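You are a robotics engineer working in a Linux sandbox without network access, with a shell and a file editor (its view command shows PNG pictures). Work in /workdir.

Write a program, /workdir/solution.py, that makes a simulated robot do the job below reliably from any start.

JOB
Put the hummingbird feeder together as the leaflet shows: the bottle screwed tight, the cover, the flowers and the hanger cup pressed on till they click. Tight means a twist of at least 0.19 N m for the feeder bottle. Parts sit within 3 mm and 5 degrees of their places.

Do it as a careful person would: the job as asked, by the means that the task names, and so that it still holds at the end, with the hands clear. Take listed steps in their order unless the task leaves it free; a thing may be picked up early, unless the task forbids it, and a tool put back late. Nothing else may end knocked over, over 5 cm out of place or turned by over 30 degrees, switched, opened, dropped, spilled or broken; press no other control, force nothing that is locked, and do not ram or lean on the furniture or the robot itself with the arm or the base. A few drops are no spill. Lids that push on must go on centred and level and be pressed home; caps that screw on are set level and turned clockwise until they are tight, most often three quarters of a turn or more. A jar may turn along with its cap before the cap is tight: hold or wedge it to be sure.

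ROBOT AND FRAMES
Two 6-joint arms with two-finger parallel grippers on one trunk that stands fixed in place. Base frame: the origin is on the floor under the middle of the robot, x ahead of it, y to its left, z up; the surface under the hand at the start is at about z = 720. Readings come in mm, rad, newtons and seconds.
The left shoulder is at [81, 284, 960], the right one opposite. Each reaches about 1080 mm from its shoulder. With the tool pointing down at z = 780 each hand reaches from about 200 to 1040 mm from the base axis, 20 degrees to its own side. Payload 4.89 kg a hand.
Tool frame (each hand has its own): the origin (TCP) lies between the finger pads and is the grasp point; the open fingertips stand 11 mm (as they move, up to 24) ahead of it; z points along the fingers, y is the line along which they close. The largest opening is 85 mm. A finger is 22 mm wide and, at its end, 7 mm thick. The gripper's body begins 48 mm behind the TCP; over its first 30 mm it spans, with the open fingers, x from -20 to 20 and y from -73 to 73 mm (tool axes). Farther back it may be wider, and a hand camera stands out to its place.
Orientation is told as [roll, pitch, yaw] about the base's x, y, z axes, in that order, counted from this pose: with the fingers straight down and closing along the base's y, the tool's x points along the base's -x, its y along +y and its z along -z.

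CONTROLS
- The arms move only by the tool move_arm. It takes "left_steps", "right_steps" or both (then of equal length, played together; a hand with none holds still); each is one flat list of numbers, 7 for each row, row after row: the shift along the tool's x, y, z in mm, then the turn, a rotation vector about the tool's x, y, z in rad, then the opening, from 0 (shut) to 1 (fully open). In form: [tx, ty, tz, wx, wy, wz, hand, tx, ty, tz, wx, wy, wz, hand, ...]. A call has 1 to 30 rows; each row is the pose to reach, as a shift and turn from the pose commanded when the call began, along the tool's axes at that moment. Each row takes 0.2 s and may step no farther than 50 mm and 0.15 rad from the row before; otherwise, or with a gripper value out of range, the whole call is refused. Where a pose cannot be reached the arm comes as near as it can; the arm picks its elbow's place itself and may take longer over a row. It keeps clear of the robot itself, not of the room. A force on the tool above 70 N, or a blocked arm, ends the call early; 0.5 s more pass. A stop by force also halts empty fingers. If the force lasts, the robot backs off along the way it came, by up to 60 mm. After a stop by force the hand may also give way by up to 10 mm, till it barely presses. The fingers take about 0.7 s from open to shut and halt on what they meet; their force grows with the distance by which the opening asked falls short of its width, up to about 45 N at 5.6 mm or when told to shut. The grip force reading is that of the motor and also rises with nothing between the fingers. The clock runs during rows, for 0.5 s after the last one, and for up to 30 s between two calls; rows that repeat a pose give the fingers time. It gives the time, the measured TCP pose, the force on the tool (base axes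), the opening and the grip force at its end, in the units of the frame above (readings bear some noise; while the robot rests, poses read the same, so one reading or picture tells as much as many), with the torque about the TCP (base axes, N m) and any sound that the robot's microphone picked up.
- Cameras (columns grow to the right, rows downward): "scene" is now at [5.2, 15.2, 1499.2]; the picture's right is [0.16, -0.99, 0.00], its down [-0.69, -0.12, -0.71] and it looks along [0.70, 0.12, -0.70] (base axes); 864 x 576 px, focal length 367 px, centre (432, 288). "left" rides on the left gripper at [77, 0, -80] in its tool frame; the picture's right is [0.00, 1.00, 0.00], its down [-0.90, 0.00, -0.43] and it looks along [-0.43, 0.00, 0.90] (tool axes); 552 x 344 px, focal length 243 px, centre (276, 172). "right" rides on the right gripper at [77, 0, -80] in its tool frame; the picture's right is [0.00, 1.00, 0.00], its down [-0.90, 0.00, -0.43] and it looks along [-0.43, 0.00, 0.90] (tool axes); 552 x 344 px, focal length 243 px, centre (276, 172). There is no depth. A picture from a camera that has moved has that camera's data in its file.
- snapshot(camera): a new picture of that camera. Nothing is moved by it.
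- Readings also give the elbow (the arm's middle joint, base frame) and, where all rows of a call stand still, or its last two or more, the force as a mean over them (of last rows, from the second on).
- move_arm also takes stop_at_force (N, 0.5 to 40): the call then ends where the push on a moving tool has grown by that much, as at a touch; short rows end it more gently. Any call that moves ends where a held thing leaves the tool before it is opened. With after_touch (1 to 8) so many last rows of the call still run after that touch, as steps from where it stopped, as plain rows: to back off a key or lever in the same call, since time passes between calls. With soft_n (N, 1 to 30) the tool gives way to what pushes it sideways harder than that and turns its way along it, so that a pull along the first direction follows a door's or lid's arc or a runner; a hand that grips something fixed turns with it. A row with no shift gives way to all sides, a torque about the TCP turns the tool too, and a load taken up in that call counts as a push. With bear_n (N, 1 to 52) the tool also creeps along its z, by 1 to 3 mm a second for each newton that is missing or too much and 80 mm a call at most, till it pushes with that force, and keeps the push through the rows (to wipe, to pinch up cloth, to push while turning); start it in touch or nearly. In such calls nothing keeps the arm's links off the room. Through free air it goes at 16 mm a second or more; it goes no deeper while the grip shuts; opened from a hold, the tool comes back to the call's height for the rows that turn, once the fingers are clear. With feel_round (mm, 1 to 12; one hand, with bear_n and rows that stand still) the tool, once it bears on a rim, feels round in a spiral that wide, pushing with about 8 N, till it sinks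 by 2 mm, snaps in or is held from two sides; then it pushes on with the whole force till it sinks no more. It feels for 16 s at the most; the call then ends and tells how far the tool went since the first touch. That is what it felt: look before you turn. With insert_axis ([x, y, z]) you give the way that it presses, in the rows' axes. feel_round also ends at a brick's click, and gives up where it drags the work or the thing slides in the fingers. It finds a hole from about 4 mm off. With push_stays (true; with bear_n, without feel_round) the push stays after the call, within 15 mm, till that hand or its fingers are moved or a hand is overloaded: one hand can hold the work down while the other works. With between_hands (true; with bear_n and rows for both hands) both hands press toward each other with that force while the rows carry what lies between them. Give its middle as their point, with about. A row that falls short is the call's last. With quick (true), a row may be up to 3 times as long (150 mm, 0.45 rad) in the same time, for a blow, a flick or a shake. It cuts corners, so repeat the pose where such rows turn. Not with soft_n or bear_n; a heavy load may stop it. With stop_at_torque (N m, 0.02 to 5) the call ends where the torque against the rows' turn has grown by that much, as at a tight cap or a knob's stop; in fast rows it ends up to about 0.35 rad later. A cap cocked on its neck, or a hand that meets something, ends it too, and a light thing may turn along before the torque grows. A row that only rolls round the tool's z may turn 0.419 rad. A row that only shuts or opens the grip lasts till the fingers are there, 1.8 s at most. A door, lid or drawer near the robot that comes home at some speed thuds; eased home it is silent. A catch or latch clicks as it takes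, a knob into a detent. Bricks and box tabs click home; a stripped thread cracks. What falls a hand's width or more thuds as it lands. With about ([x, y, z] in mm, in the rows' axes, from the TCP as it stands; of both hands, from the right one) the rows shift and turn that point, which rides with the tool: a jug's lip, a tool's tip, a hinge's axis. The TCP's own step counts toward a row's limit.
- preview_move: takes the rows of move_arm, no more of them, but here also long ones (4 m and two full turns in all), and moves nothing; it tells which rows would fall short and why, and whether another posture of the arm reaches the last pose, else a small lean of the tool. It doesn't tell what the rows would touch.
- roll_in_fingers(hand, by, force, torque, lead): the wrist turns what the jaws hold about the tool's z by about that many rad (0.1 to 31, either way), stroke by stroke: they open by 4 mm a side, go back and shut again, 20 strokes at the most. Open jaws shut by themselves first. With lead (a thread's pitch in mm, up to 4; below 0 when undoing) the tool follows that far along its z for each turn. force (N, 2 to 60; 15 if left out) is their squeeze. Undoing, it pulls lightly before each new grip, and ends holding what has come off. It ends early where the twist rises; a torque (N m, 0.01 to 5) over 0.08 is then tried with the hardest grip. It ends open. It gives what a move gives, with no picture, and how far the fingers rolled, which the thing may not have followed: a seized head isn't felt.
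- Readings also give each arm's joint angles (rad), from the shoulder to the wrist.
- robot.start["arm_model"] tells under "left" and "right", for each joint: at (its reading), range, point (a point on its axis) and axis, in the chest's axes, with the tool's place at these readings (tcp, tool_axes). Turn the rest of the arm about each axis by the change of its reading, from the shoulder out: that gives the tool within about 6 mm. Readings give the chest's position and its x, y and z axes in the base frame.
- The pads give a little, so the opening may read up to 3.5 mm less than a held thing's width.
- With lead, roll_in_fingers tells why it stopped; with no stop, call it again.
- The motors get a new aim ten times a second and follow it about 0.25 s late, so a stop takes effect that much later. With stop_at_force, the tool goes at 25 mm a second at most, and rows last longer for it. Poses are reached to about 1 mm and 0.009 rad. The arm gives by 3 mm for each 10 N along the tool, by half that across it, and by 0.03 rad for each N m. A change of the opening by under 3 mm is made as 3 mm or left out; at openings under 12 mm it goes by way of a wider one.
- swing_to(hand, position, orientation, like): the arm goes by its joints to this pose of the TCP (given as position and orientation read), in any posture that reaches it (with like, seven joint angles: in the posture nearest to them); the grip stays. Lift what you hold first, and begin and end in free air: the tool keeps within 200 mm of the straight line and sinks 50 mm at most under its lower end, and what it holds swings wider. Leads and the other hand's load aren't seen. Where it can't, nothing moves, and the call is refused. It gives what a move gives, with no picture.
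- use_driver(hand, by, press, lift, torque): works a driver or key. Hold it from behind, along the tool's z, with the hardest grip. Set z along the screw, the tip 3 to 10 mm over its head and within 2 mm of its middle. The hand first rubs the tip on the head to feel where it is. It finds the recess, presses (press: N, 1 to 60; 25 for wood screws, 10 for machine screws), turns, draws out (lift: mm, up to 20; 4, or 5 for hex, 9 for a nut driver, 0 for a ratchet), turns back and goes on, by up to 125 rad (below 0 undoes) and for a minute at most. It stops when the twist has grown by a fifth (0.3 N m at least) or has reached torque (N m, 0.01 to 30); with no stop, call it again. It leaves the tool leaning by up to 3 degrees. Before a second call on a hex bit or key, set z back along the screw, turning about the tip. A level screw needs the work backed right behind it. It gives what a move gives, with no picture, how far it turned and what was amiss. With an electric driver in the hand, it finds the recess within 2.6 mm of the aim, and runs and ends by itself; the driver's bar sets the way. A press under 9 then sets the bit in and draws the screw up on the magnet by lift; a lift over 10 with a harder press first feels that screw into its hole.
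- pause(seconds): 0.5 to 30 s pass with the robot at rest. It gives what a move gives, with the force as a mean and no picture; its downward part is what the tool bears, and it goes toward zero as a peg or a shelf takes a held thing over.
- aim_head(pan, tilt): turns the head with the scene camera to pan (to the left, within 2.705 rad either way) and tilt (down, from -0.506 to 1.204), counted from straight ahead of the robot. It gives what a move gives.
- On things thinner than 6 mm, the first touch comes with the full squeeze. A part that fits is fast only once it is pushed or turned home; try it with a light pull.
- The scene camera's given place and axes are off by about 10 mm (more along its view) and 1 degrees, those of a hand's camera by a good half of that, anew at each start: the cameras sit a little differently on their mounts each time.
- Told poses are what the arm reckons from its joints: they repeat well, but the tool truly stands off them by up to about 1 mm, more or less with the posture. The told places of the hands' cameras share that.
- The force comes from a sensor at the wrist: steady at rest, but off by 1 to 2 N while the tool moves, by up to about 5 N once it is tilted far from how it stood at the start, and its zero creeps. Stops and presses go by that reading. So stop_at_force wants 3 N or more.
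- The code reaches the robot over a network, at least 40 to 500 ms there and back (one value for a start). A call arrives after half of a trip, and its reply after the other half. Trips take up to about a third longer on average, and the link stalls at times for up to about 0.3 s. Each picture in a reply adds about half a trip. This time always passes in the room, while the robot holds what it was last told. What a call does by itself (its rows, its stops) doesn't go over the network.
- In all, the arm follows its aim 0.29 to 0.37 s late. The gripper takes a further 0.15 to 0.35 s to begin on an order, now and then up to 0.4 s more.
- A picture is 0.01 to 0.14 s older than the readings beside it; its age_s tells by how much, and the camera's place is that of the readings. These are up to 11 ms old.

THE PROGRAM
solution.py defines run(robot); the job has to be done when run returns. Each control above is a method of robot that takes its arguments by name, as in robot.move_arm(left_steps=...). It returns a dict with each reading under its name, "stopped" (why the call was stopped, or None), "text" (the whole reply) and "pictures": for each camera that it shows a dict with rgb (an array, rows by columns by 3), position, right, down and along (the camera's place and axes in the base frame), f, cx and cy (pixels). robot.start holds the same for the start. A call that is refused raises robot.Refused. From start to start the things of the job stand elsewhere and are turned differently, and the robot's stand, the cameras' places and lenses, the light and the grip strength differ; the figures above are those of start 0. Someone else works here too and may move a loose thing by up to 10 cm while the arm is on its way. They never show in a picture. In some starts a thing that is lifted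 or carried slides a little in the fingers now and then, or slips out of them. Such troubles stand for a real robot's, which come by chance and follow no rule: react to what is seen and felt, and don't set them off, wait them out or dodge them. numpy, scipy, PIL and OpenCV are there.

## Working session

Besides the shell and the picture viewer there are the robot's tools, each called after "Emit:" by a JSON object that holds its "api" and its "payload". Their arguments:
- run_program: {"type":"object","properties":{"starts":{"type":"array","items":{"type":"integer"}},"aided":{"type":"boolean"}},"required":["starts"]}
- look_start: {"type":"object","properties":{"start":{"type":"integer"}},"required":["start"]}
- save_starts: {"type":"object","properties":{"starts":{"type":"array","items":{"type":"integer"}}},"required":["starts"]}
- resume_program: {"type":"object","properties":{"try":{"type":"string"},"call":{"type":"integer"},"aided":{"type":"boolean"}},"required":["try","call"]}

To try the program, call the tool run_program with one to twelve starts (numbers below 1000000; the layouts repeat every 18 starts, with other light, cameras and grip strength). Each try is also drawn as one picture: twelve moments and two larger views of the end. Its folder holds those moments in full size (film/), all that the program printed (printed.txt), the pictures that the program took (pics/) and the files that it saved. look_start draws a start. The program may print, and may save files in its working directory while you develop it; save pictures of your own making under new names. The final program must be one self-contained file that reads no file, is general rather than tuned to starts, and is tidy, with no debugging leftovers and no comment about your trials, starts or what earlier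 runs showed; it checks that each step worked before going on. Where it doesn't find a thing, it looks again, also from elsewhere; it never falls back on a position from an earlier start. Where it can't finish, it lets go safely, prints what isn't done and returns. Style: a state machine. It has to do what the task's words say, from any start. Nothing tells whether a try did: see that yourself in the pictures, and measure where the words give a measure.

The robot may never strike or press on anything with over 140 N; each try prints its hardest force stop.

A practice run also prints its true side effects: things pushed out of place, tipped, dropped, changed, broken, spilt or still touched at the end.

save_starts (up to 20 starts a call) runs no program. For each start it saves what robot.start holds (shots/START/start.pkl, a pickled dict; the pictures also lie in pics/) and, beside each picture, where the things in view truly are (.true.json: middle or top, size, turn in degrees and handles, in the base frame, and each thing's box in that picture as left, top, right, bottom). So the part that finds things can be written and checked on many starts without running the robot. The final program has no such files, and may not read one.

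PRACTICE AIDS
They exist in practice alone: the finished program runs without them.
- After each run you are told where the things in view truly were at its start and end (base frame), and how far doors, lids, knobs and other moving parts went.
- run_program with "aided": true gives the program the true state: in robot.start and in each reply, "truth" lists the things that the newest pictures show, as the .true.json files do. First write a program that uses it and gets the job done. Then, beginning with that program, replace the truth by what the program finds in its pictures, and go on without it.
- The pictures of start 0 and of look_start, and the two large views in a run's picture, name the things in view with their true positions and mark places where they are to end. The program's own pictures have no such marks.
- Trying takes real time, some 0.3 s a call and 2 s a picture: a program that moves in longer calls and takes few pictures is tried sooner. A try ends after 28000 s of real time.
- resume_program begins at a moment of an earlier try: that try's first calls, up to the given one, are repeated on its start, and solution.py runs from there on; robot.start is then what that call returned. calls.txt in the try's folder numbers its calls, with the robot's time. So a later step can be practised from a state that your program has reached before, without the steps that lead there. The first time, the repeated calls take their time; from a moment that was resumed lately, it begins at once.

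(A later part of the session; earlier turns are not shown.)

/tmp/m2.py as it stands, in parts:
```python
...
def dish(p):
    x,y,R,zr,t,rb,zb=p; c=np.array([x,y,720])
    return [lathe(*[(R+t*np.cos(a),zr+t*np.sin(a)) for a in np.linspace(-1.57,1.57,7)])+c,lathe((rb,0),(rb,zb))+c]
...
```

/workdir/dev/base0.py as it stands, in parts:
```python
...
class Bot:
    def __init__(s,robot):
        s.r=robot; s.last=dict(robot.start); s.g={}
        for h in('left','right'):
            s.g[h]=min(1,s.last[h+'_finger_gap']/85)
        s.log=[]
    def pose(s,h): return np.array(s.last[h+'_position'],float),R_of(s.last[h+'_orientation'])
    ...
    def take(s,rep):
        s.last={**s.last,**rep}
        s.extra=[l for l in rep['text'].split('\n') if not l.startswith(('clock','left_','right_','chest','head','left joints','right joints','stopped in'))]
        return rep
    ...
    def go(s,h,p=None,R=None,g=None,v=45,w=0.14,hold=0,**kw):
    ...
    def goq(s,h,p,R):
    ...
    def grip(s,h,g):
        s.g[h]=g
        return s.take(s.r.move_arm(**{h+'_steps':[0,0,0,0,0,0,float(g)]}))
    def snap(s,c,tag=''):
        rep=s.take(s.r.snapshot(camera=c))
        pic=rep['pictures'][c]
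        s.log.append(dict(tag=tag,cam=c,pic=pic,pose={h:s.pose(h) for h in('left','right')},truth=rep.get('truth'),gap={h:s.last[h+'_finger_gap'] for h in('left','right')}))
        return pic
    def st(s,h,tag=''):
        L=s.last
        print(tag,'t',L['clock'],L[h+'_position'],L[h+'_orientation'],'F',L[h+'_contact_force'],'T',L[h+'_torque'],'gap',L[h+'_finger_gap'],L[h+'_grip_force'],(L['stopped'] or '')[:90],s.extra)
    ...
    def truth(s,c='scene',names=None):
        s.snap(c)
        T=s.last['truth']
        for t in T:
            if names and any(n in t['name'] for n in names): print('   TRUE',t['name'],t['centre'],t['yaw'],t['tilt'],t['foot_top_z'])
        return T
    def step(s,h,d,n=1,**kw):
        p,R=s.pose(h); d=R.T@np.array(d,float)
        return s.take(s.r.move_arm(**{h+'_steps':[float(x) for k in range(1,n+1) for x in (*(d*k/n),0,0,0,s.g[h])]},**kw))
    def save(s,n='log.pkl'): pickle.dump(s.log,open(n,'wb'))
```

```bash
cd /workdir; python3 - <<'E'
import re
for l in open('runs/011_start8/printed.txt').read().split('\n')[:75]:
    m=re.match(r'(\w*) t (\S+) \[.*?, .*?, (.*?)\] \[.*?, .*?, (.*?)\] F \[.*?, .*?, (.*?)\] T \[.*?, .*?, (.*?)\] gap \S+ \S+ (.*)',l)
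    if m: print('\n',*m.groups(),end=' ')
    elif 'TRUE' in l: print(l.split(']')[1].split()[0],end=' ')
E
python3 -c "
import pickle,numpy as np,cv2
from PIL import Image
L=pickle.load(open('runs/007_start8/log.pkl','rb'))
print(len(L))"
```

```text
104.0 60.0 
 grip 262.0 881.2 2.594 3.3 0.03  [] 
 turn 270.4 880.6 1.546 18.6 0.07  [] 
 turn 278.8 879.9 0.503 20.7 0.05  [] 
 turn 287.2 879.0 -0.549 21.1 0.05  [] 
 turn 295.7 878.6 -1.604 20.8 0.05  [] 
  300.6 878.3 -2.023 20.1 0.03  [] 
 grip 313.6 879.0 2.599 -0.1 0.01  [] 
 turn 321.9 878.3 1.551 20.4 0.04  [] 
 turn 330.2 877.4 0.507 18.3 0.06  [] 
 turn 338.6 876.6 -0.547 20.2 0.05  [] 
 turn 346.9 876.0 -1.597 19.8 0.04  [] 
 turn 350.3 875.7 -2.016 20.7 0.12  [] 
  351.8 875.7 -2.018 20.0 0.1  [] 
 grip 364.6 875.9 2.597 0.2 0.0  [] 
 turn 367.1 875.7 2.391 20.1 0.2  [] 102.0 -120.0 
 turn 368.9 875.7 2.189 20.4 0.22  [] 99.0 -132.0 
 turn 370.7 875.9 1.977 20.7 0.21  [] 89.0 -144.0 
 turn 372.4 875.9 1.768 20.5 0.21  [] 79.0 -156.0 
 turn 374.3 875.8 1.559 20.4 0.21  [] 71.0 -168.0 
 turn 376.1 875.6 1.346 20.0 0.23  [] 60.0 180.0 
 turn 377.8 875.6 1.14 19.7 0.21  [] 51.0 168.0 
 turn 379.6 875.6 0.925 20.1 0.22  [] 41.0 156.0 
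 turn 381.4 875.6 0.719 19.6 0.21  [] 30.0 144.0 
 turn 383.2 875.6 0.508 21.1 0.21  [] 19.0 132.0 
 turn 385.0 875.6 0.297 21.4 0.22  [] 9.0 120.0 
 turn 386.8 875.6 0.084 19.4 0.2  [] -2.0 107.0 
 turn 388.6 875.6 -0.12 21.3 0.2  [] -13.0 96.0 
 turn 390.4 875.5 -0.33 21.5 0.21  [] -24.0 84.0 
 turn 392.1 875.5 -0.542 18.9 0.21  [] -35.0 72.0 
 turn 393.9 875.5 -0.751 20.0 0.21  [] -45.0 60.0 
 turn 395.7 875.5 -0.961 19.3 0.2  [] -56.0 48.0 
 turn 397.5 875.5 -1.173 19.2 0.21  [] -67.0 35.0 
 turn 399.3 875.4 -1.379 21.3 0.21  [] -78.0 24.0 
 turn 401.1 875.4 -1.59 19.4 0.2  [] -89.0 10
```

```bash
cd /workdir; grep ' 364.6' runs/011_start8/calls.txt; cat dev/base0.py > solution.py; cat >> solution.py <<'E'
def get(T,n): return [t for t in T if n in t['name']]
def run(robot):
    b=Bot(robot); h='right'; Z=np.array([0,0,1.]); b.g[h]=0
    def rel():
        T=b.truth(h); return [(t['yaw'],t['centre'][2]) for n in ('cover','r bottle') for t in get(T,n)]
    b.st(h)
    if b.last[h+'_finger_gap']<40: return
    for F,n in ((35,10),(52,14)):
      for k in range(n):
        b.take(robot.move_arm(right_steps=[x for i in (1,2,3,3,3) for x in (0,0,0,0,0,.025*i,0)],bear_n=F))
        L=dict(b.last); e=b.extra
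        print(L[h+'_position'][2],L[h+'_orientation'][2],L[h+'_contact_force'][2],L[h+'_torque'][2],e,rel())
E
```

```text
205 364.6 s move_arm
```

Emit:
{"api": "resume_program", "payload": {"try": "runs/011_start8", "call": 205, "aided": true}}

```text
start 8: the program crashed; ended at 365 s after 0 calls; force stops 0; side effects: hf bottle is still touched; picture: runs/012_start8/film.png
truly, at the start (base frame, mm): feeder dish middle [678.0, 305.0, 733.0], turned 107.0 degrees; feeder cover middle [910.0, 396.0, 736.0], turned 71.0 degrees; feeder flower middle [883.0, 41.0, 732.0], turned 91.0 degrees; feeder flower middle [739.0, -87.0, 732.0], turned 47.0 degrees; feeder flower middle [1022.0, 233.0, 732.0], turned 122.0 degrees; feeder flower middle [886.0, -94.0, 732.0], turned 55.0 degrees; feeder bottle middle [737.0, 33.0, 748.0], turned 11.0 degrees; hanger cup middle [855.0, 532.0, 744.0], turned -114.0 degrees; flower block middle [825.0, -15.0, 729.0], turned -90.0 degrees
truly, at the end (base frame, mm): feeder dish middle [577.0, 95.0, 733.0], turned 104.0 degrees; feeder cover middle [577.0, 95.0, 756.0], turned 68.0 degrees; feeder flower middle [540.0, 79.0, 754.0], turned 70.0 degrees; feeder flower middle [1022.0, 233.0, 732.0], turned 122.0 degrees; feeder flower middle [886.0, -94.0, 732.0], turned 55.0 degrees; feeder bottle middle [577.0, 95.0, 831.0], turned -109.0 degrees; hanger cup middle [855.0, 532.0, 744.0], turned -114.0 degrees; flower block middle [825.0, -15.0, 729.0], turned -90.0 degrees; bottle block middle [960.0, 30.0, 732.0], turned -90.0 degrees
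Traceback (most recent call last):
  File "solution.py", line 95, in run
    b.st(h)
    ~~~~^^^
  File "solution.py", line 73, in st
    print(tag,'t',L['clock'],L[h+'_position'],L[h+'_orientation'],'F',L[h+'_contact_force'],'T',L[h+'_torque'],'gap',L[h+'_finger_gap'],L[h+'_grip_force'],(L['stopped'] or '')[:90],s.extra)
                                                                                                                                                                                     ^^^^^^^
AttributeError: 'Bot' object has no attribute 'extra'
```

```bash
cd /workdir; sed -i 's/^    b.st(h)$//' solution.py; sed -i 's/^        s.log=\[\]/        s.log=[]; s.extra=[]/' dev/base0.py
```

```text
(no output)
```

Emit:
{"api": "resume_program", "payload": {"try": "runs/011_start8", "call": 205, "aided": true}}

```text
start 8: the program ran to its end; ended at 407 s after 48 calls; force stops 0; side effects: hf bottle is still touched; picture: runs/013_start8/film.png
truly, at the start (base frame, mm): feeder dish middle [678.0, 305.0, 733.0], turned 107.0 degrees; feeder cover middle [910.0, 396.0, 736.0], turned 71.0 degrees; feeder flower middle [883.0, 41.0, 732.0], turned 91.0 degrees; feeder flower middle [739.0, -87.0, 732.0], turned 47.0 degrees; feeder flower middle [1022.0, 233.0, 732.0], turned 122.0 degrees; feeder flower middle [886.0, -94.0, 732.0], turned 55.0 degrees; feeder bottle middle [737.0, 33.0, 748.0], turned 11.0 degrees; hanger cup middle [855.0, 532.0, 744.0], turned -114.0 degrees; flower block middle [825.0, -15.0, 729.0], turned -90.0 degrees
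truly, at the end (base frame, mm): feeder dish middle [580.0, 97.0, 733.0], turned 98.0 degrees; feeder cover middle [580.0, 97.0, 756.0], turned -4.0 degrees; feeder flower middle [883.0, 41.0, 732.0], turned 91.0 degrees; feeder flower middle [553.0, 128.0, 754.0], turned -1.0 degrees; feeder flower middle [1022.0, 233.0, 732.0], turned 122.0 degrees; feeder flower middle [886.0, -94.0, 732.0], turned 55.0 degrees; feeder bottle middle [580.0, 97.0, 831.0], turned 156.0 degrees; hanger cup middle [855.0, 532.0, 744.0], turned -114.0 degrees; flower block middle [825.0, -15.0, 729.0], turned -90.0 degrees; bottle block middle [960.0, 30.0, 732.0], turned -90.0 degrees
875.8 2.532 34.0 0.17 [] [(68.0, 756.0), (-112.0, 831.0)]
875.8 2.454 34.7 0.2 [] [(67.0, 756.0), (-117.0, 831.0)]
875.7 2.386 34.1 0.22 [] [(67.0, 756.0), (-121.0, 831.0)]
875.6 2.306 34.7 0.21 [] [(65.0, 756.0), (-125.0, 831.0)]
875.6 2.231 34.4 0.22 [] [(64.0, 756.0), (-130.0, 831.0)]
875.6 2.157 34.3 0.21 [] [(62.0, 756.0), (-134.0, 831.0)]
875.5 2.08 34.0 0.23 [] [(60.0, 756.0), (-138.0, 831.0)]
875.3 2.009 36.8 0.22 [] [(58.0, 756.0), (-142.0, 831.0)]
875.3 1.932 34.6 0.23 [] [(53.0, 756.0), (-147.0, 831.0)]
875.6 1.852 34.1 0.23 [] [(49.0, 756.0), (-151.0, 831.0)]
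873.5 1.778 49.1 0.21 [] [(46.0, 756.0), (-154.0, 831.0)]
869.8 1.707 50.3 0.13 [] [(44.0, 756.0), (-156.0, 831.0)]
866.5 1.629 51.6 0.22 [] [(41.0, 756.0), (-159.0, 831.0)]
864.1 1.553 50.3 0.22 [] [(39.0, 756.0), (-162.0, 831.0)]
863.2 1.482 51.3 0.24 [] [(35.0, 756.0), (-165.0, 831.0)]
863.2 1.407 51.3 0.23 [] [(31.0, 756.0), (-169.0, 831.0)]
863.2 1.333 51.2 0.23 [] [(26.0, 756.0), (-174.0, 831.0)]
863.2 1.253 50.5 0.23 [] [(22.0, 756.0), (-178.0, 831.0)]
863.1 1.178 51.2 0.23 [] [(18.0, 756.0), (178.0, 831.0)]
863.1 1.103 51.5 0.24 [] [(13.0, 756.0), (173.0, 831.0)]
863.1 1.031 51.7 0.23 [] [(9.0, 756.0), (169.0, 831.0)]
863.1 0.958 51.1 0.22 [] [(5.0, 756.0), (165.0, 831.0)]
863.1 0.88 51.4 0.23 [] [(1.0, 756.0), (161.0, 831.0)]
863.1 0.808 50.8 0.23 [] [(-4.0, 756.0), (156.0, 831.0)]
```

```bash
cd /workdir
cat dev/base0.py > solution.py; cat >> solution.py <<'E'
def get(T,n): return [t for t in T if n in t['name']]
def frame(z,x):
    z=np.array(z,float); z/=np.linalg.norm(z); x=np.array(x,float); x-=z*(x@z); x/=np.linalg.norm(x)
    return np.stack([x,np.cross(z,x),z],1)
def run(robot):
    b=Bot(robot); h='right'; Z=np.array([0,0,1.]); b.g[h]=0
    def rel():
        T=b.truth(h); return [(t['yaw'],t['centre'][2]) for n in ('dish','cover','r bottle') for t in get(T,n)]
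    S=np.array([577,95,752.]); a=np.radians(158); u=np.array([np.cos(a),np.sin(a),0]); t=np.radians(40)
    R=frame(-u*np.sin(t)-Z*np.cos(t),-Z)
    p=S+51*u-R@[11,0,24]
    b.grip('left',0); b.goq('left',p+70*u+60*Z,R); b.go('left',p+8*Z); b.snap('left')
    b.go('left',p-6*Z,v=2,stop_at_force=4); b.st('left','touch')
    b.take(robot.move_arm(left_steps=[0]*7*8,bear_n=15,push_stays=True,insert_axis=list(R.T@-Z))); b.st('left','bear')
    b.st(h)
    for F,n in ((8,36),):
      for k in range(n):
        b.take(robot.move_arm(right_steps=[x for i in (1,2,3,3,3) for x in (0,0,0,0,0,.033*i,0)],bear_n=F))
        L=dict(b.last); e=b.extra
        print(L[h+'_position'][2],L[h+'_orientation'][2],L[h+'_torque'][2],L['left_contact_force'],e,rel())
        if e: break
    b.save()
E
```

```text
(no output)
```

Emit:
{"api": "resume_program", "payload": {"try": "runs/011_start8", "call": 205, "aided": true}}

```text
start 8: the program ran to its end; ended at 440 s after 78 calls; force stops 0; side effects: hf bottle is still touched; hf cover is still touched; hf flower is still touched; picture: runs/014_start8/film.png
truly, at the start (base frame, mm): feeder dish middle [678.0, 305.0, 733.0], turned 107.0 degrees; feeder cover middle [910.0, 396.0, 736.0], turned 71.0 degrees; feeder flower middle [883.0, 41.0, 732.0], turned 91.0 degrees; feeder flower middle [739.0, -87.0, 732.0], turned 47.0 degrees; feeder flower middle [1022.0, 233.0, 732.0], turned 122.0 degrees; feeder flower middle [886.0, -94.0, 732.0], turned 55.0 degrees; feeder bottle middle [737.0, 33.0, 748.0], turned 11.0 degrees; hanger cup middle [855.0, 532.0, 744.0], turned -114.0 degrees; flower block middle [825.0, -15.0, 729.0], turned -90.0 degrees
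truly, at the end (base frame, mm): feeder dish middle [484.0, 60.0, 770.0], turned -35.0 degrees; feeder cover middle [497.0, 67.0, 787.0], turned -78.0 degrees; feeder flower middle [883.0, 41.0, 732.0], turned 91.0 degrees; feeder flower middle [513.0, 95.0, 762.0], turned -52.0 degrees; feeder flower middle [1022.0, 233.0, 732.0], turned 122.0 degrees; feeder flower middle [886.0, -94.0, 732.0], turned 55.0 degrees; feeder bottle middle [540.0, 89.0, 845.0], turned 85.0 degrees; flower block middle [825.0, -15.0, 729.0], turned -90.0 degrees; bottle block middle [960.0, 30.0, 732.0], turned -90.0 degrees
)]
875.6 1.834 0.85 [3.4, 12.0, 14.7] [] [(87.0, 733.0), (48.0, 756.0), (-152.0, 831.0)]
876.1 1.74 1.06 [2.5, 17.7, 16.3] [] [(83.0, 733.0), (42.0, 756.0), (-158.0, 832.0)]
877.1 1.642 1.17 [3.3, 20.7, 16.4] [] [(78.0, 735.0), (37.0, 757.0), (-163.0, 833.0)]
879.0 1.545 1.09 [3.7, 20.7, 16.0] [] [(74.0, 736.0), (32.0, 759.0), (-168.0, 834.0)]
880.3 1.436 0.94 [4.9, 18.7, 15.8] [] [(70.0, 738.0), (28.0, 761.0), (-172.0, 836.0)]
881.5 1.34 0.97 [5.3, 19.4, 15.4] [] [(66.0, 740.0), (24.0, 762.0), (-176.0, 837.0)]
882.7 1.239 0.87 [6.0, 16.5, 14.6] [] [(61.0, 742.0), (19.0, 764.0), (179.0, 839.0)]
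883.8 1.141 0.95 [5.6, 18.8, 14.7] [] [(56.0, 744.0), (14.0, 766.0), (174.0, 840.0)]
884.5 1.04 0.89 [5.4, 17.6, 15.9] [] [(50.0, 746.0), (8.0, 768.0), (168.0, 841.0)]
885.0 0.945 0.87 [5.7, 17.8, 14.7] [] [(45.0, 747.0), (3.0, 769.0), (163.0, 842.0)]
885.3 0.845 0.93 [5.4, 17.8, 16.0] [] [(39.0, 749.0), (-3.0, 771.0), (158.0, 842.0)]
885.4 0.749 1.06 [4.4, 19.5, 15.5] [] [(34.0, 751.0), (-8.0, 772.0), (153.0, 843.0)]
885.2 0.656 1.12 [4.9, 19.9, 15.9] [] [(30.0, 752.0), (-13.0, 773.0), (148.0, 843.0)]
884.9 0.553 1.16 [5.3, 20.6, 14.9] [] [(24.0, 754.0), (-18.0, 775.0), (143.0, 843.0)]
884.5 0.461 1.27 [5.6, 22.6, 15.0] [] [(19.0, 755.0), (-23.0, 775.0), (139.0, 844.0)]
884.0 0.36 1.36 [5.8, 23.9, 13.8] [] [(14.0, 756.0), (-28.0, 776.0), (134.0, 843.0)]
883.7 0.261 1.35 [7.7, 21.5, 13.1] [] [(9.0, 758.0), (-33.0, 777.0), (129.0, 843.0)]
883.6 0.173 1.6 [7.9, 24.0, 14.2] [] [(6.0, 758.0), (-36.0, 778.0), (126.0, 843.0)]
884.0 0.072 1.61 [7.9, 25.6, 13.6] [] [(2.0, 759.0), (-40.0, 778.0), (123.0, 843.0)]
884.5 -0.026 1.52 [9.5, 23.8, 15.2] [] [(-2.0, 759.0), (-43.0, 778.0), (120.0, 843.0)]
885.1 -0.124 1.59 [12.2, 26.3, 13.4] [] [(-5.0, 760.0), (-47.0, 779.0), (116.0, 843.0)]
886.2 -0.221 1.5 [11.4, 25.8, 13.9] [] [(-8.0, 761.0), (-51.0, 780.0), (112.0, 844.0)]
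887.3 -0.33 1.34 [12.2, 23.1, 14.8] [] [(-12.0, 763.0), (-55.0, 782.0), (108.0, 844.0)]
888.4 -0.431 1.19 [13.9, 20.8, 15.6] [] [(-16.0, 764.0), (-59.0, 783.0), (105.0, 845.0)]
889.3 -0.536 1.06 [15.6, 18.2, 14.0] [] [(-21.0, 766.0), (-63.0, 784.0), (101.0, 845.0)]
889.6 -0.639 0.98 [16.1, 14.6, 14.5] [] [(-26.0, 767.0), (-67.0, 785.0), (96.0, 844.0)]
890.0 -0.733 1.09 [17.8, 17.7, 14.0] [] [(-30.0, 767.0), (-72.0, 785.0), (91.0, 845.0)]
890.4 -0.827 1.17 [20.9, 18.4, 16.1] [] [(-34.0, 768.0), (-77.0, 786.0), (86.0, 845.0)]
891.7 -0.93 1.12 [16.5, 16.6, 13.8] [] [(-35.0, 770.0), (-78.0, 787.0), (85.0, 845.0)]
```

```bash
cd /workdir; head -14 runs/014_start8/printed.txt | cut -c1-250
```

```text
touch t 373.6 [523.5, 117.2, 775.9] [0.002, -0.698, -0.382] F [0.8, -0.4, 1.1] T [0.05, 0.1, 0.02] gap 0.0 44.0 stopped in row 7 (left hand): the force on the tool changed by as much as was asked; the c []
bear t 375.9 [523.4, 117.0, 775.7] [0.004, -0.709, -0.384] F [0.2, -0.2, 15.5] T [0.07, 0.0, 0.08] gap 0.0 44.6  []
 t 375.9 [578.3, 94.8, 876.0] [0.003, 0.0, 2.597] F [1.4, -0.4, 0.2] T [-0.06, 0.03, 0.02] gap 55.1 54.0  []
875.9 2.503 0.18 [0.1, 0.1, 15.5] [] [(104.0, 733.0), (68.0, 756.0), (-114.0, 831.0)]
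875.8 2.409 0.27 [0.3, 0.2, 15.1] [] [(103.0, 733.0), (68.0, 756.0), (-119.0, 831.0)]
875.8 2.313 0.33 [0.3, 0.4, 15.4] [] [(103.0, 733.0), (68.0, 756.0), (-125.0, 831.0)]
875.7 2.209 0.34 [0.5, 0.7, 15.3] [] [(103.0, 733.0), (67.0, 756.0), (-131.0, 831.0)]
875.7 2.122 0.58 [1.0, 6.1, 15.9] [] [(101.0, 733.0), (64.0, 756.0), (-136.0, 831.0)]
875.8 2.025 0.69 [2.0, 8.6, 15.7] [] [(96.0, 733.0), (59.0, 756.0), (-141.0, 831.0)]
875.8 1.932 0.73 [2.7, 9.2, 15.3] [] [(92.0, 733.0), (53.0, 756.0), (-147.0, 831.0)]
875.6 1.834 0.85 [3.4, 12.0, 14.7] [] [(87.0, 733.0), (48.0, 756.0), (-152.0, 831.0)]
876.1 1.74 1.06 [2.5, 17.7, 16.3] [] [(83.0, 733.0), (42.0, 756.0), (-158.0, 832.0)]
877.1 1.642 1.17 [3.3, 20.7, 16.4] [] [(78.0, 735.0), (37.0, 757.0), (-163.0, 833.0)]
879.0 1.545 1.09 [3.7, 20.7, 16.0] [] [(74.0, 736.0), (32.0, 759.0), (-168.0, 834.0)]
```

```bash
cd /workdir
tail -1 runs/011_start8/calls.txt; cat dev/base0.py > solution.py; cat >> solution.py <<'E'
def get(T,n): return [t for t in T if n in t['name']]
def frame(z,x):
    z=np.array(z,float); z/=np.linalg.norm(z); x=np.array(x,float); x-=z*(x@z); x/=np.linalg.norm(x)
    return np.stack([x,np.cross(z,x),z],1)
def run(robot):
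    b=Bot(robot); h='left'; Z=np.array([0,0,1.])
    T=b.truth('scene',['r bottle','dish','cup']); S=np.array(get(T,'r bottle')[0]['centre'])*[1,1,0]
    a=np.radians(-114); ax=np.array([np.cos(a),np.sin(a),0])
    R=frame(-ax-Z,Z)
    g=np.array([855,532,744])-5*ax-6*R[:,2]
    b.grip(h,.85); b.goq(h,g-60*R[:,2]+40*Z,R); b.go(h,g-50*R[:,2]); b.truth(h,['cup'])
    b.go(h,g,v=10,stop_at_force=6); b.st(h,'down'); b.grip(h,0); b.st(h,'grip')
    b.go(h,g+[0,0,80]); b.truth(h,['cup']); b.go(h,g+[-100,-100,250])
    az=np.radians(-30); u=np.array([np.cos(az),np.sin(az),0])
    R=frame(u-Z,-Z)
    p=S+[0,0,911+24.5+15]-6*R[:,2]
    b.goq(h,p+30*Z,R); b.go(h,p); c=get(b.truth(h,['cup','r bottle']),'cup')[0]
    p=b.pose(h)[0]+(S-c['centre'])*[1,1,0]
    for off in ([3,0,0],[0,-2,0],[0,0,0]):
        b.go(h,p+off); b.step(h,[0,0,-28],n=14,stop_at_force=5); b.st(h,'touch'); b.truth(h,['cup','r bottle'])
        if any(off): b.step(h,[0,0,20],n=4)
    for k in range(22):
        b.step(h,[0,0,-1.5]); b.st(h,'push')
        if b.extra or b.last[h+'_contact_force'][2]>45: break
    b.truth(h,['cup','r bottle'])
    b.grip(h,.85); b.go(h,b.pose(h)[0]-60*R[:,2]); b.truth(h,['cup','r bottle'])
    b.save()
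E
```

```text
258 423.9 s move_arm
```

Emit:
{"api": "resume_program", "payload": {"try": "runs/011_start8", "call": 258, "aided": true}}

```text
start 8: the program ran to its end; ended at 473 s after 36 calls; force stops 0; side effects: none; picture: runs/015_start8/film.png
truly, at the start (base frame, mm): feeder dish middle [678.0, 305.0, 733.0], turned 107.0 degrees; feeder cover middle [910.0, 396.0, 736.0], turned 71.0 degrees; feeder flower middle [883.0, 41.0, 732.0], turned 91.0 degrees; feeder flower middle [739.0, -87.0, 732.0], turned 47.0 degrees; feeder flower middle [1022.0, 233.0, 732.0], turned 122.0 degrees; feeder flower middle [886.0, -94.0, 732.0], turned 55.0 degrees; feeder bottle middle [737.0, 33.0, 748.0], turned 11.0 degrees; hanger cup middle [855.0, 532.0, 744.0], turned -114.0 degrees; flower block middle [825.0, -15.0, 729.0], turned -90.0 degrees
truly, at the end (base frame, mm): feeder dish middle [578.0, 97.0, 733.0], turned -110.0 degrees; feeder cover middle [578.0, 97.0, 756.0], turned -173.0 degrees; feeder flower middle [883.0, 41.0, 732.0], turned 91.0 degrees; feeder flower middle [610.0, 71.0, 754.0], turned -171.0 degrees; feeder flower middle [1022.0, 233.0, 732.0], turned 122.0 degrees; feeder flower middle [886.0, -94.0, 732.0], turned 55.0 degrees; feeder bottle middle [578.0, 97.0, 831.0], turned -13.0 degrees; hanger cup middle [578.0, 97.0, 931.0], turned 144.0 degrees; flower block middle [825.0, -15.0, 729.0], turned -90.0 degrees
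14.0 92 [719.0, 768.0]
   TRUE hanger cup [855.0, 532.0, 744.0] -114.0 92 [719.0, 768.0]
down t 435.9 [855.3, 533.0, 748.0] [0.009, 0.787, -1.977] F [0.8, -0.8, -0.7] T [0.11, 0.09, 0.04] gap 72.9 0.0  []
grip t 437.9 [855.3, 532.8, 748.0] [0.009, 0.787, -1.977] F [0.5, -1.0, -0.7] T [0.12, 0.06, 0.01] gap 47.9 53.1  []
   TRUE hanger cup [856.0, 532.0, 823.0] -116.0 92 [798.0, 848.0]
   TRUE feeder bottle [579.0, 96.0, 831.0] -13.0 0 [751.0, 911.0]
   TRUE hanger cup [579.0, 95.0, 956.0] 144.0 1 [925.0, 986.0]
touch t 452.5 [578.4, 99.1, 938.2] [0.007, -0.787, -0.527] F [1.1, -1.0, 1.1] T [0.11, 0.15, 0.03] gap 47.5 51.9 stopped in row 11 (left hand): the force on the tool changed by as much as was asked; the  []
   TRUE feeder bottle [579.0, 96.0, 831.0] -13.0 0 [751.0, 911.0]
   TRUE hanger cup [581.0, 96.0, 939.0] 144.0 1 [908.0, 969.0]
touch t 458.5 [575.8, 97.5, 932.1] [0.007, -0.789, -0.527] F [1.0, -0.4, 2.3] T [0.1, 0.08, 0.05] gap 47.5 52.1 stopped in row 14 (left hand): the force on the tool changed by as much as was asked; the  []
   TRUE feeder bottle [578.0, 96.0, 831.0] -13.0 0 [751.0, 911.0]
   TRUE hanger cup [579.0, 95.0, 933.0] 144.0 1 [902.0, 963.0]
touch t 464.5 [575.4, 99.2, 932.0] [0.007, -0.789, -0.527] F [1.0, -0.9, 2.3] T [0.09, 0.03, 0.06] gap 47.5 52.2 stopped in row 14 (left hand): the force on the tool changed by as much as was asked; the  []
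   TRUE feeder bottle [578.0, 97.0, 831.0] -13.0 0 [751.0, 911.0]
   TRUE hanger cup [578.0, 96.0, 933.0] 144.0 1 [902.0, 963.0]
push t 465.5 [575.3, 99.2, 931.7] [0.007, -0.792, -0.527] F [0.9, -0.8, 5.2] T [0.04, -0.02, 0.05] gap 47.5 52.6  []
push t 466.4 [575.2, 99.1, 931.5] [0.005, -0.794, -0.525] F [0.9, -1.0, 7.8] T [0.05, 0.0, 0.08] gap 47.5 52.2  []
push t 467.2 [575.4, 98.9, 931.2] [0.005, -0.797, -0.527] F [0.6, -0.7, 11.6] T [-0.01, -0.04, 0.06] gap 47.5 52.3  []
push t 468.1 [575.4, 98.8, 931.1] [0.007, -0.799, -0.527] F [0.9, -0.8, 13.9] T [0.02, -0.01, 0.07] gap 47.5 52.4  []
push t 469.0 [575.4, 98.8, 931.0] [0.009, -0.801, -0.529] F [1.0, -0.7, 15.9] T [0.04, 0.03, 0.05] gap 47.5 52.4  []
push t 469.8 [575.6, 99.1, 930.2] [0.004, -0.806, -0.525] F [-0.1, -2.2, 18.1] T [-0.14, -0.03, 0.1] gap 47.5 51.7  ['heard: snap']
   TRUE feeder bottle [578.0, 97.0, 831.0] -13.0 0 [751.0, 911.0]
   TRUE hanger cup [578.0, 96.0, 931.0] 144.0 0 [901.0, 961.0]
   TRUE feeder bottle [578.0, 97.0, 831.0] -13.0 0 [751.0, 911.0]
   TRUE hanger cup [578.0, 97.0, 931.0] 144.0 0 [901.0, 961.0]
```

```bash
cd /workdir; head -22 runs/015_start8/printed.txt | cut -c1-170; python3 -c "
import pickle,numpy as np,cv2
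from PIL import Image
L=pickle.load(open('runs/015_start8/log.pkl','rb'))
ims=[l['pic']['rgb'] for l in L if l['cam']!='scene']
print(len(ims))
Image.fromarray(np.vstack([np.hstack([ims[i] for i in k]) for k in ((0,1,2),(3,6,7))])).save('/tmp/a.png')
"
```

```text
   TRUE feeder dish [579.0, 96.0, 733.0] -110.0 0 [720.0, 746.0]
   TRUE feeder bottle [579.0, 96.0, 831.0] -13.0 0 [751.0, 911.0]
   TRUE hanger cup [855.0, 532.0, 744.0] -114.0 92 [719.0, 768.0]
   TRUE hanger cup [855.0, 532.0, 744.0] -114.0 92 [719.0, 768.0]
down t 435.9 [855.3, 533.0, 748.0] [0.009, 0.787, -1.977] F [0.8, -0.8, -0.7] T [0.11, 0.09, 0.04] gap 72.9 0.0  []
grip t 437.9 [855.3, 532.8, 748.0] [0.009, 0.787, -1.977] F [0.5, -1.0, -0.7] T [0.12, 0.06, 0.01] gap 47.9 53.1  []
   TRUE hanger cup [856.0, 532.0, 823.0] -116.0 92 [798.0, 848.0]
   TRUE feeder bottle [579.0, 96.0, 831.0] -13.0 0 [751.0, 911.0]
   TRUE hanger cup [579.0, 95.0, 956.0] 144.0 1 [925.0, 986.0]
touch t 452.5 [578.4, 99.1, 938.2] [0.007, -0.787, -0.527] F [1.1, -1.0, 1.1] T [0.11, 0.15, 0.03] gap 47.5 51.9 stopped in row 11 (left hand): the force on the tool chan
   TRUE feeder bottle [579.0, 96.0, 831.0] -13.0 0 [751.0, 911.0]
   TRUE hanger cup [581.0, 96.0, 939.0] 144.0 1 [908.0, 969.0]
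touch t 458.5 [575.8, 97.5, 932.1] [0.007, -0.789, -0.527] F [1.0, -0.4, 2.3] T [0.1, 0.08, 0.05] gap 47.5 52.1 stopped in row 14 (left hand): the force on the tool chang
   TRUE feeder bottle [578.0, 96.0, 831.0] -13.0 0 [751.0, 911.0]
   TRUE hanger cup [579.0, 95.0, 933.0] 144.0 1 [902.0, 963.0]
touch t 464.5 [575.4, 99.2, 932.0] [0.007, -0.789, -0.527] F [1.0, -0.9, 2.3] T [0.09, 0.03, 0.06] gap 47.5 52.2 stopped in row 14 (left hand): the force on the tool chan
   TRUE feeder bottle [578.0, 97.0, 831.0] -13.0 0 [751.0, 911.0]
   TRUE hanger cup [578.0, 96.0, 933.0] 144.0 1 [902.0, 963.0]
push t 465.5 [575.3, 99.2, 931.7] [0.007, -0.792, -0.527] F [0.9, -0.8, 5.2] T [0.04, -0.02, 0.05] gap 47.5 52.6  []
push t 466.4 [575.2, 99.1, 931.5] [0.005, -0.794, -0.525] F [0.9, -1.0, 7.8] T [0.05, 0.0, 0.08] gap 47.5 52.2  []
push t 467.2 [575.4, 98.9, 931.2] [0.005, -0.797, -0.527] F [0.6, -0.7, 11.6] T [-0.01, -0.04, 0.06] gap 47.5 52.3  []
push t 468.1 [575.4, 98.8, 931.1] [0.007, -0.799, -0.527] F [0.9, -0.8, 13.9] T [0.02, -0.01, 0.07] gap 47.5 52.4  []
8
```

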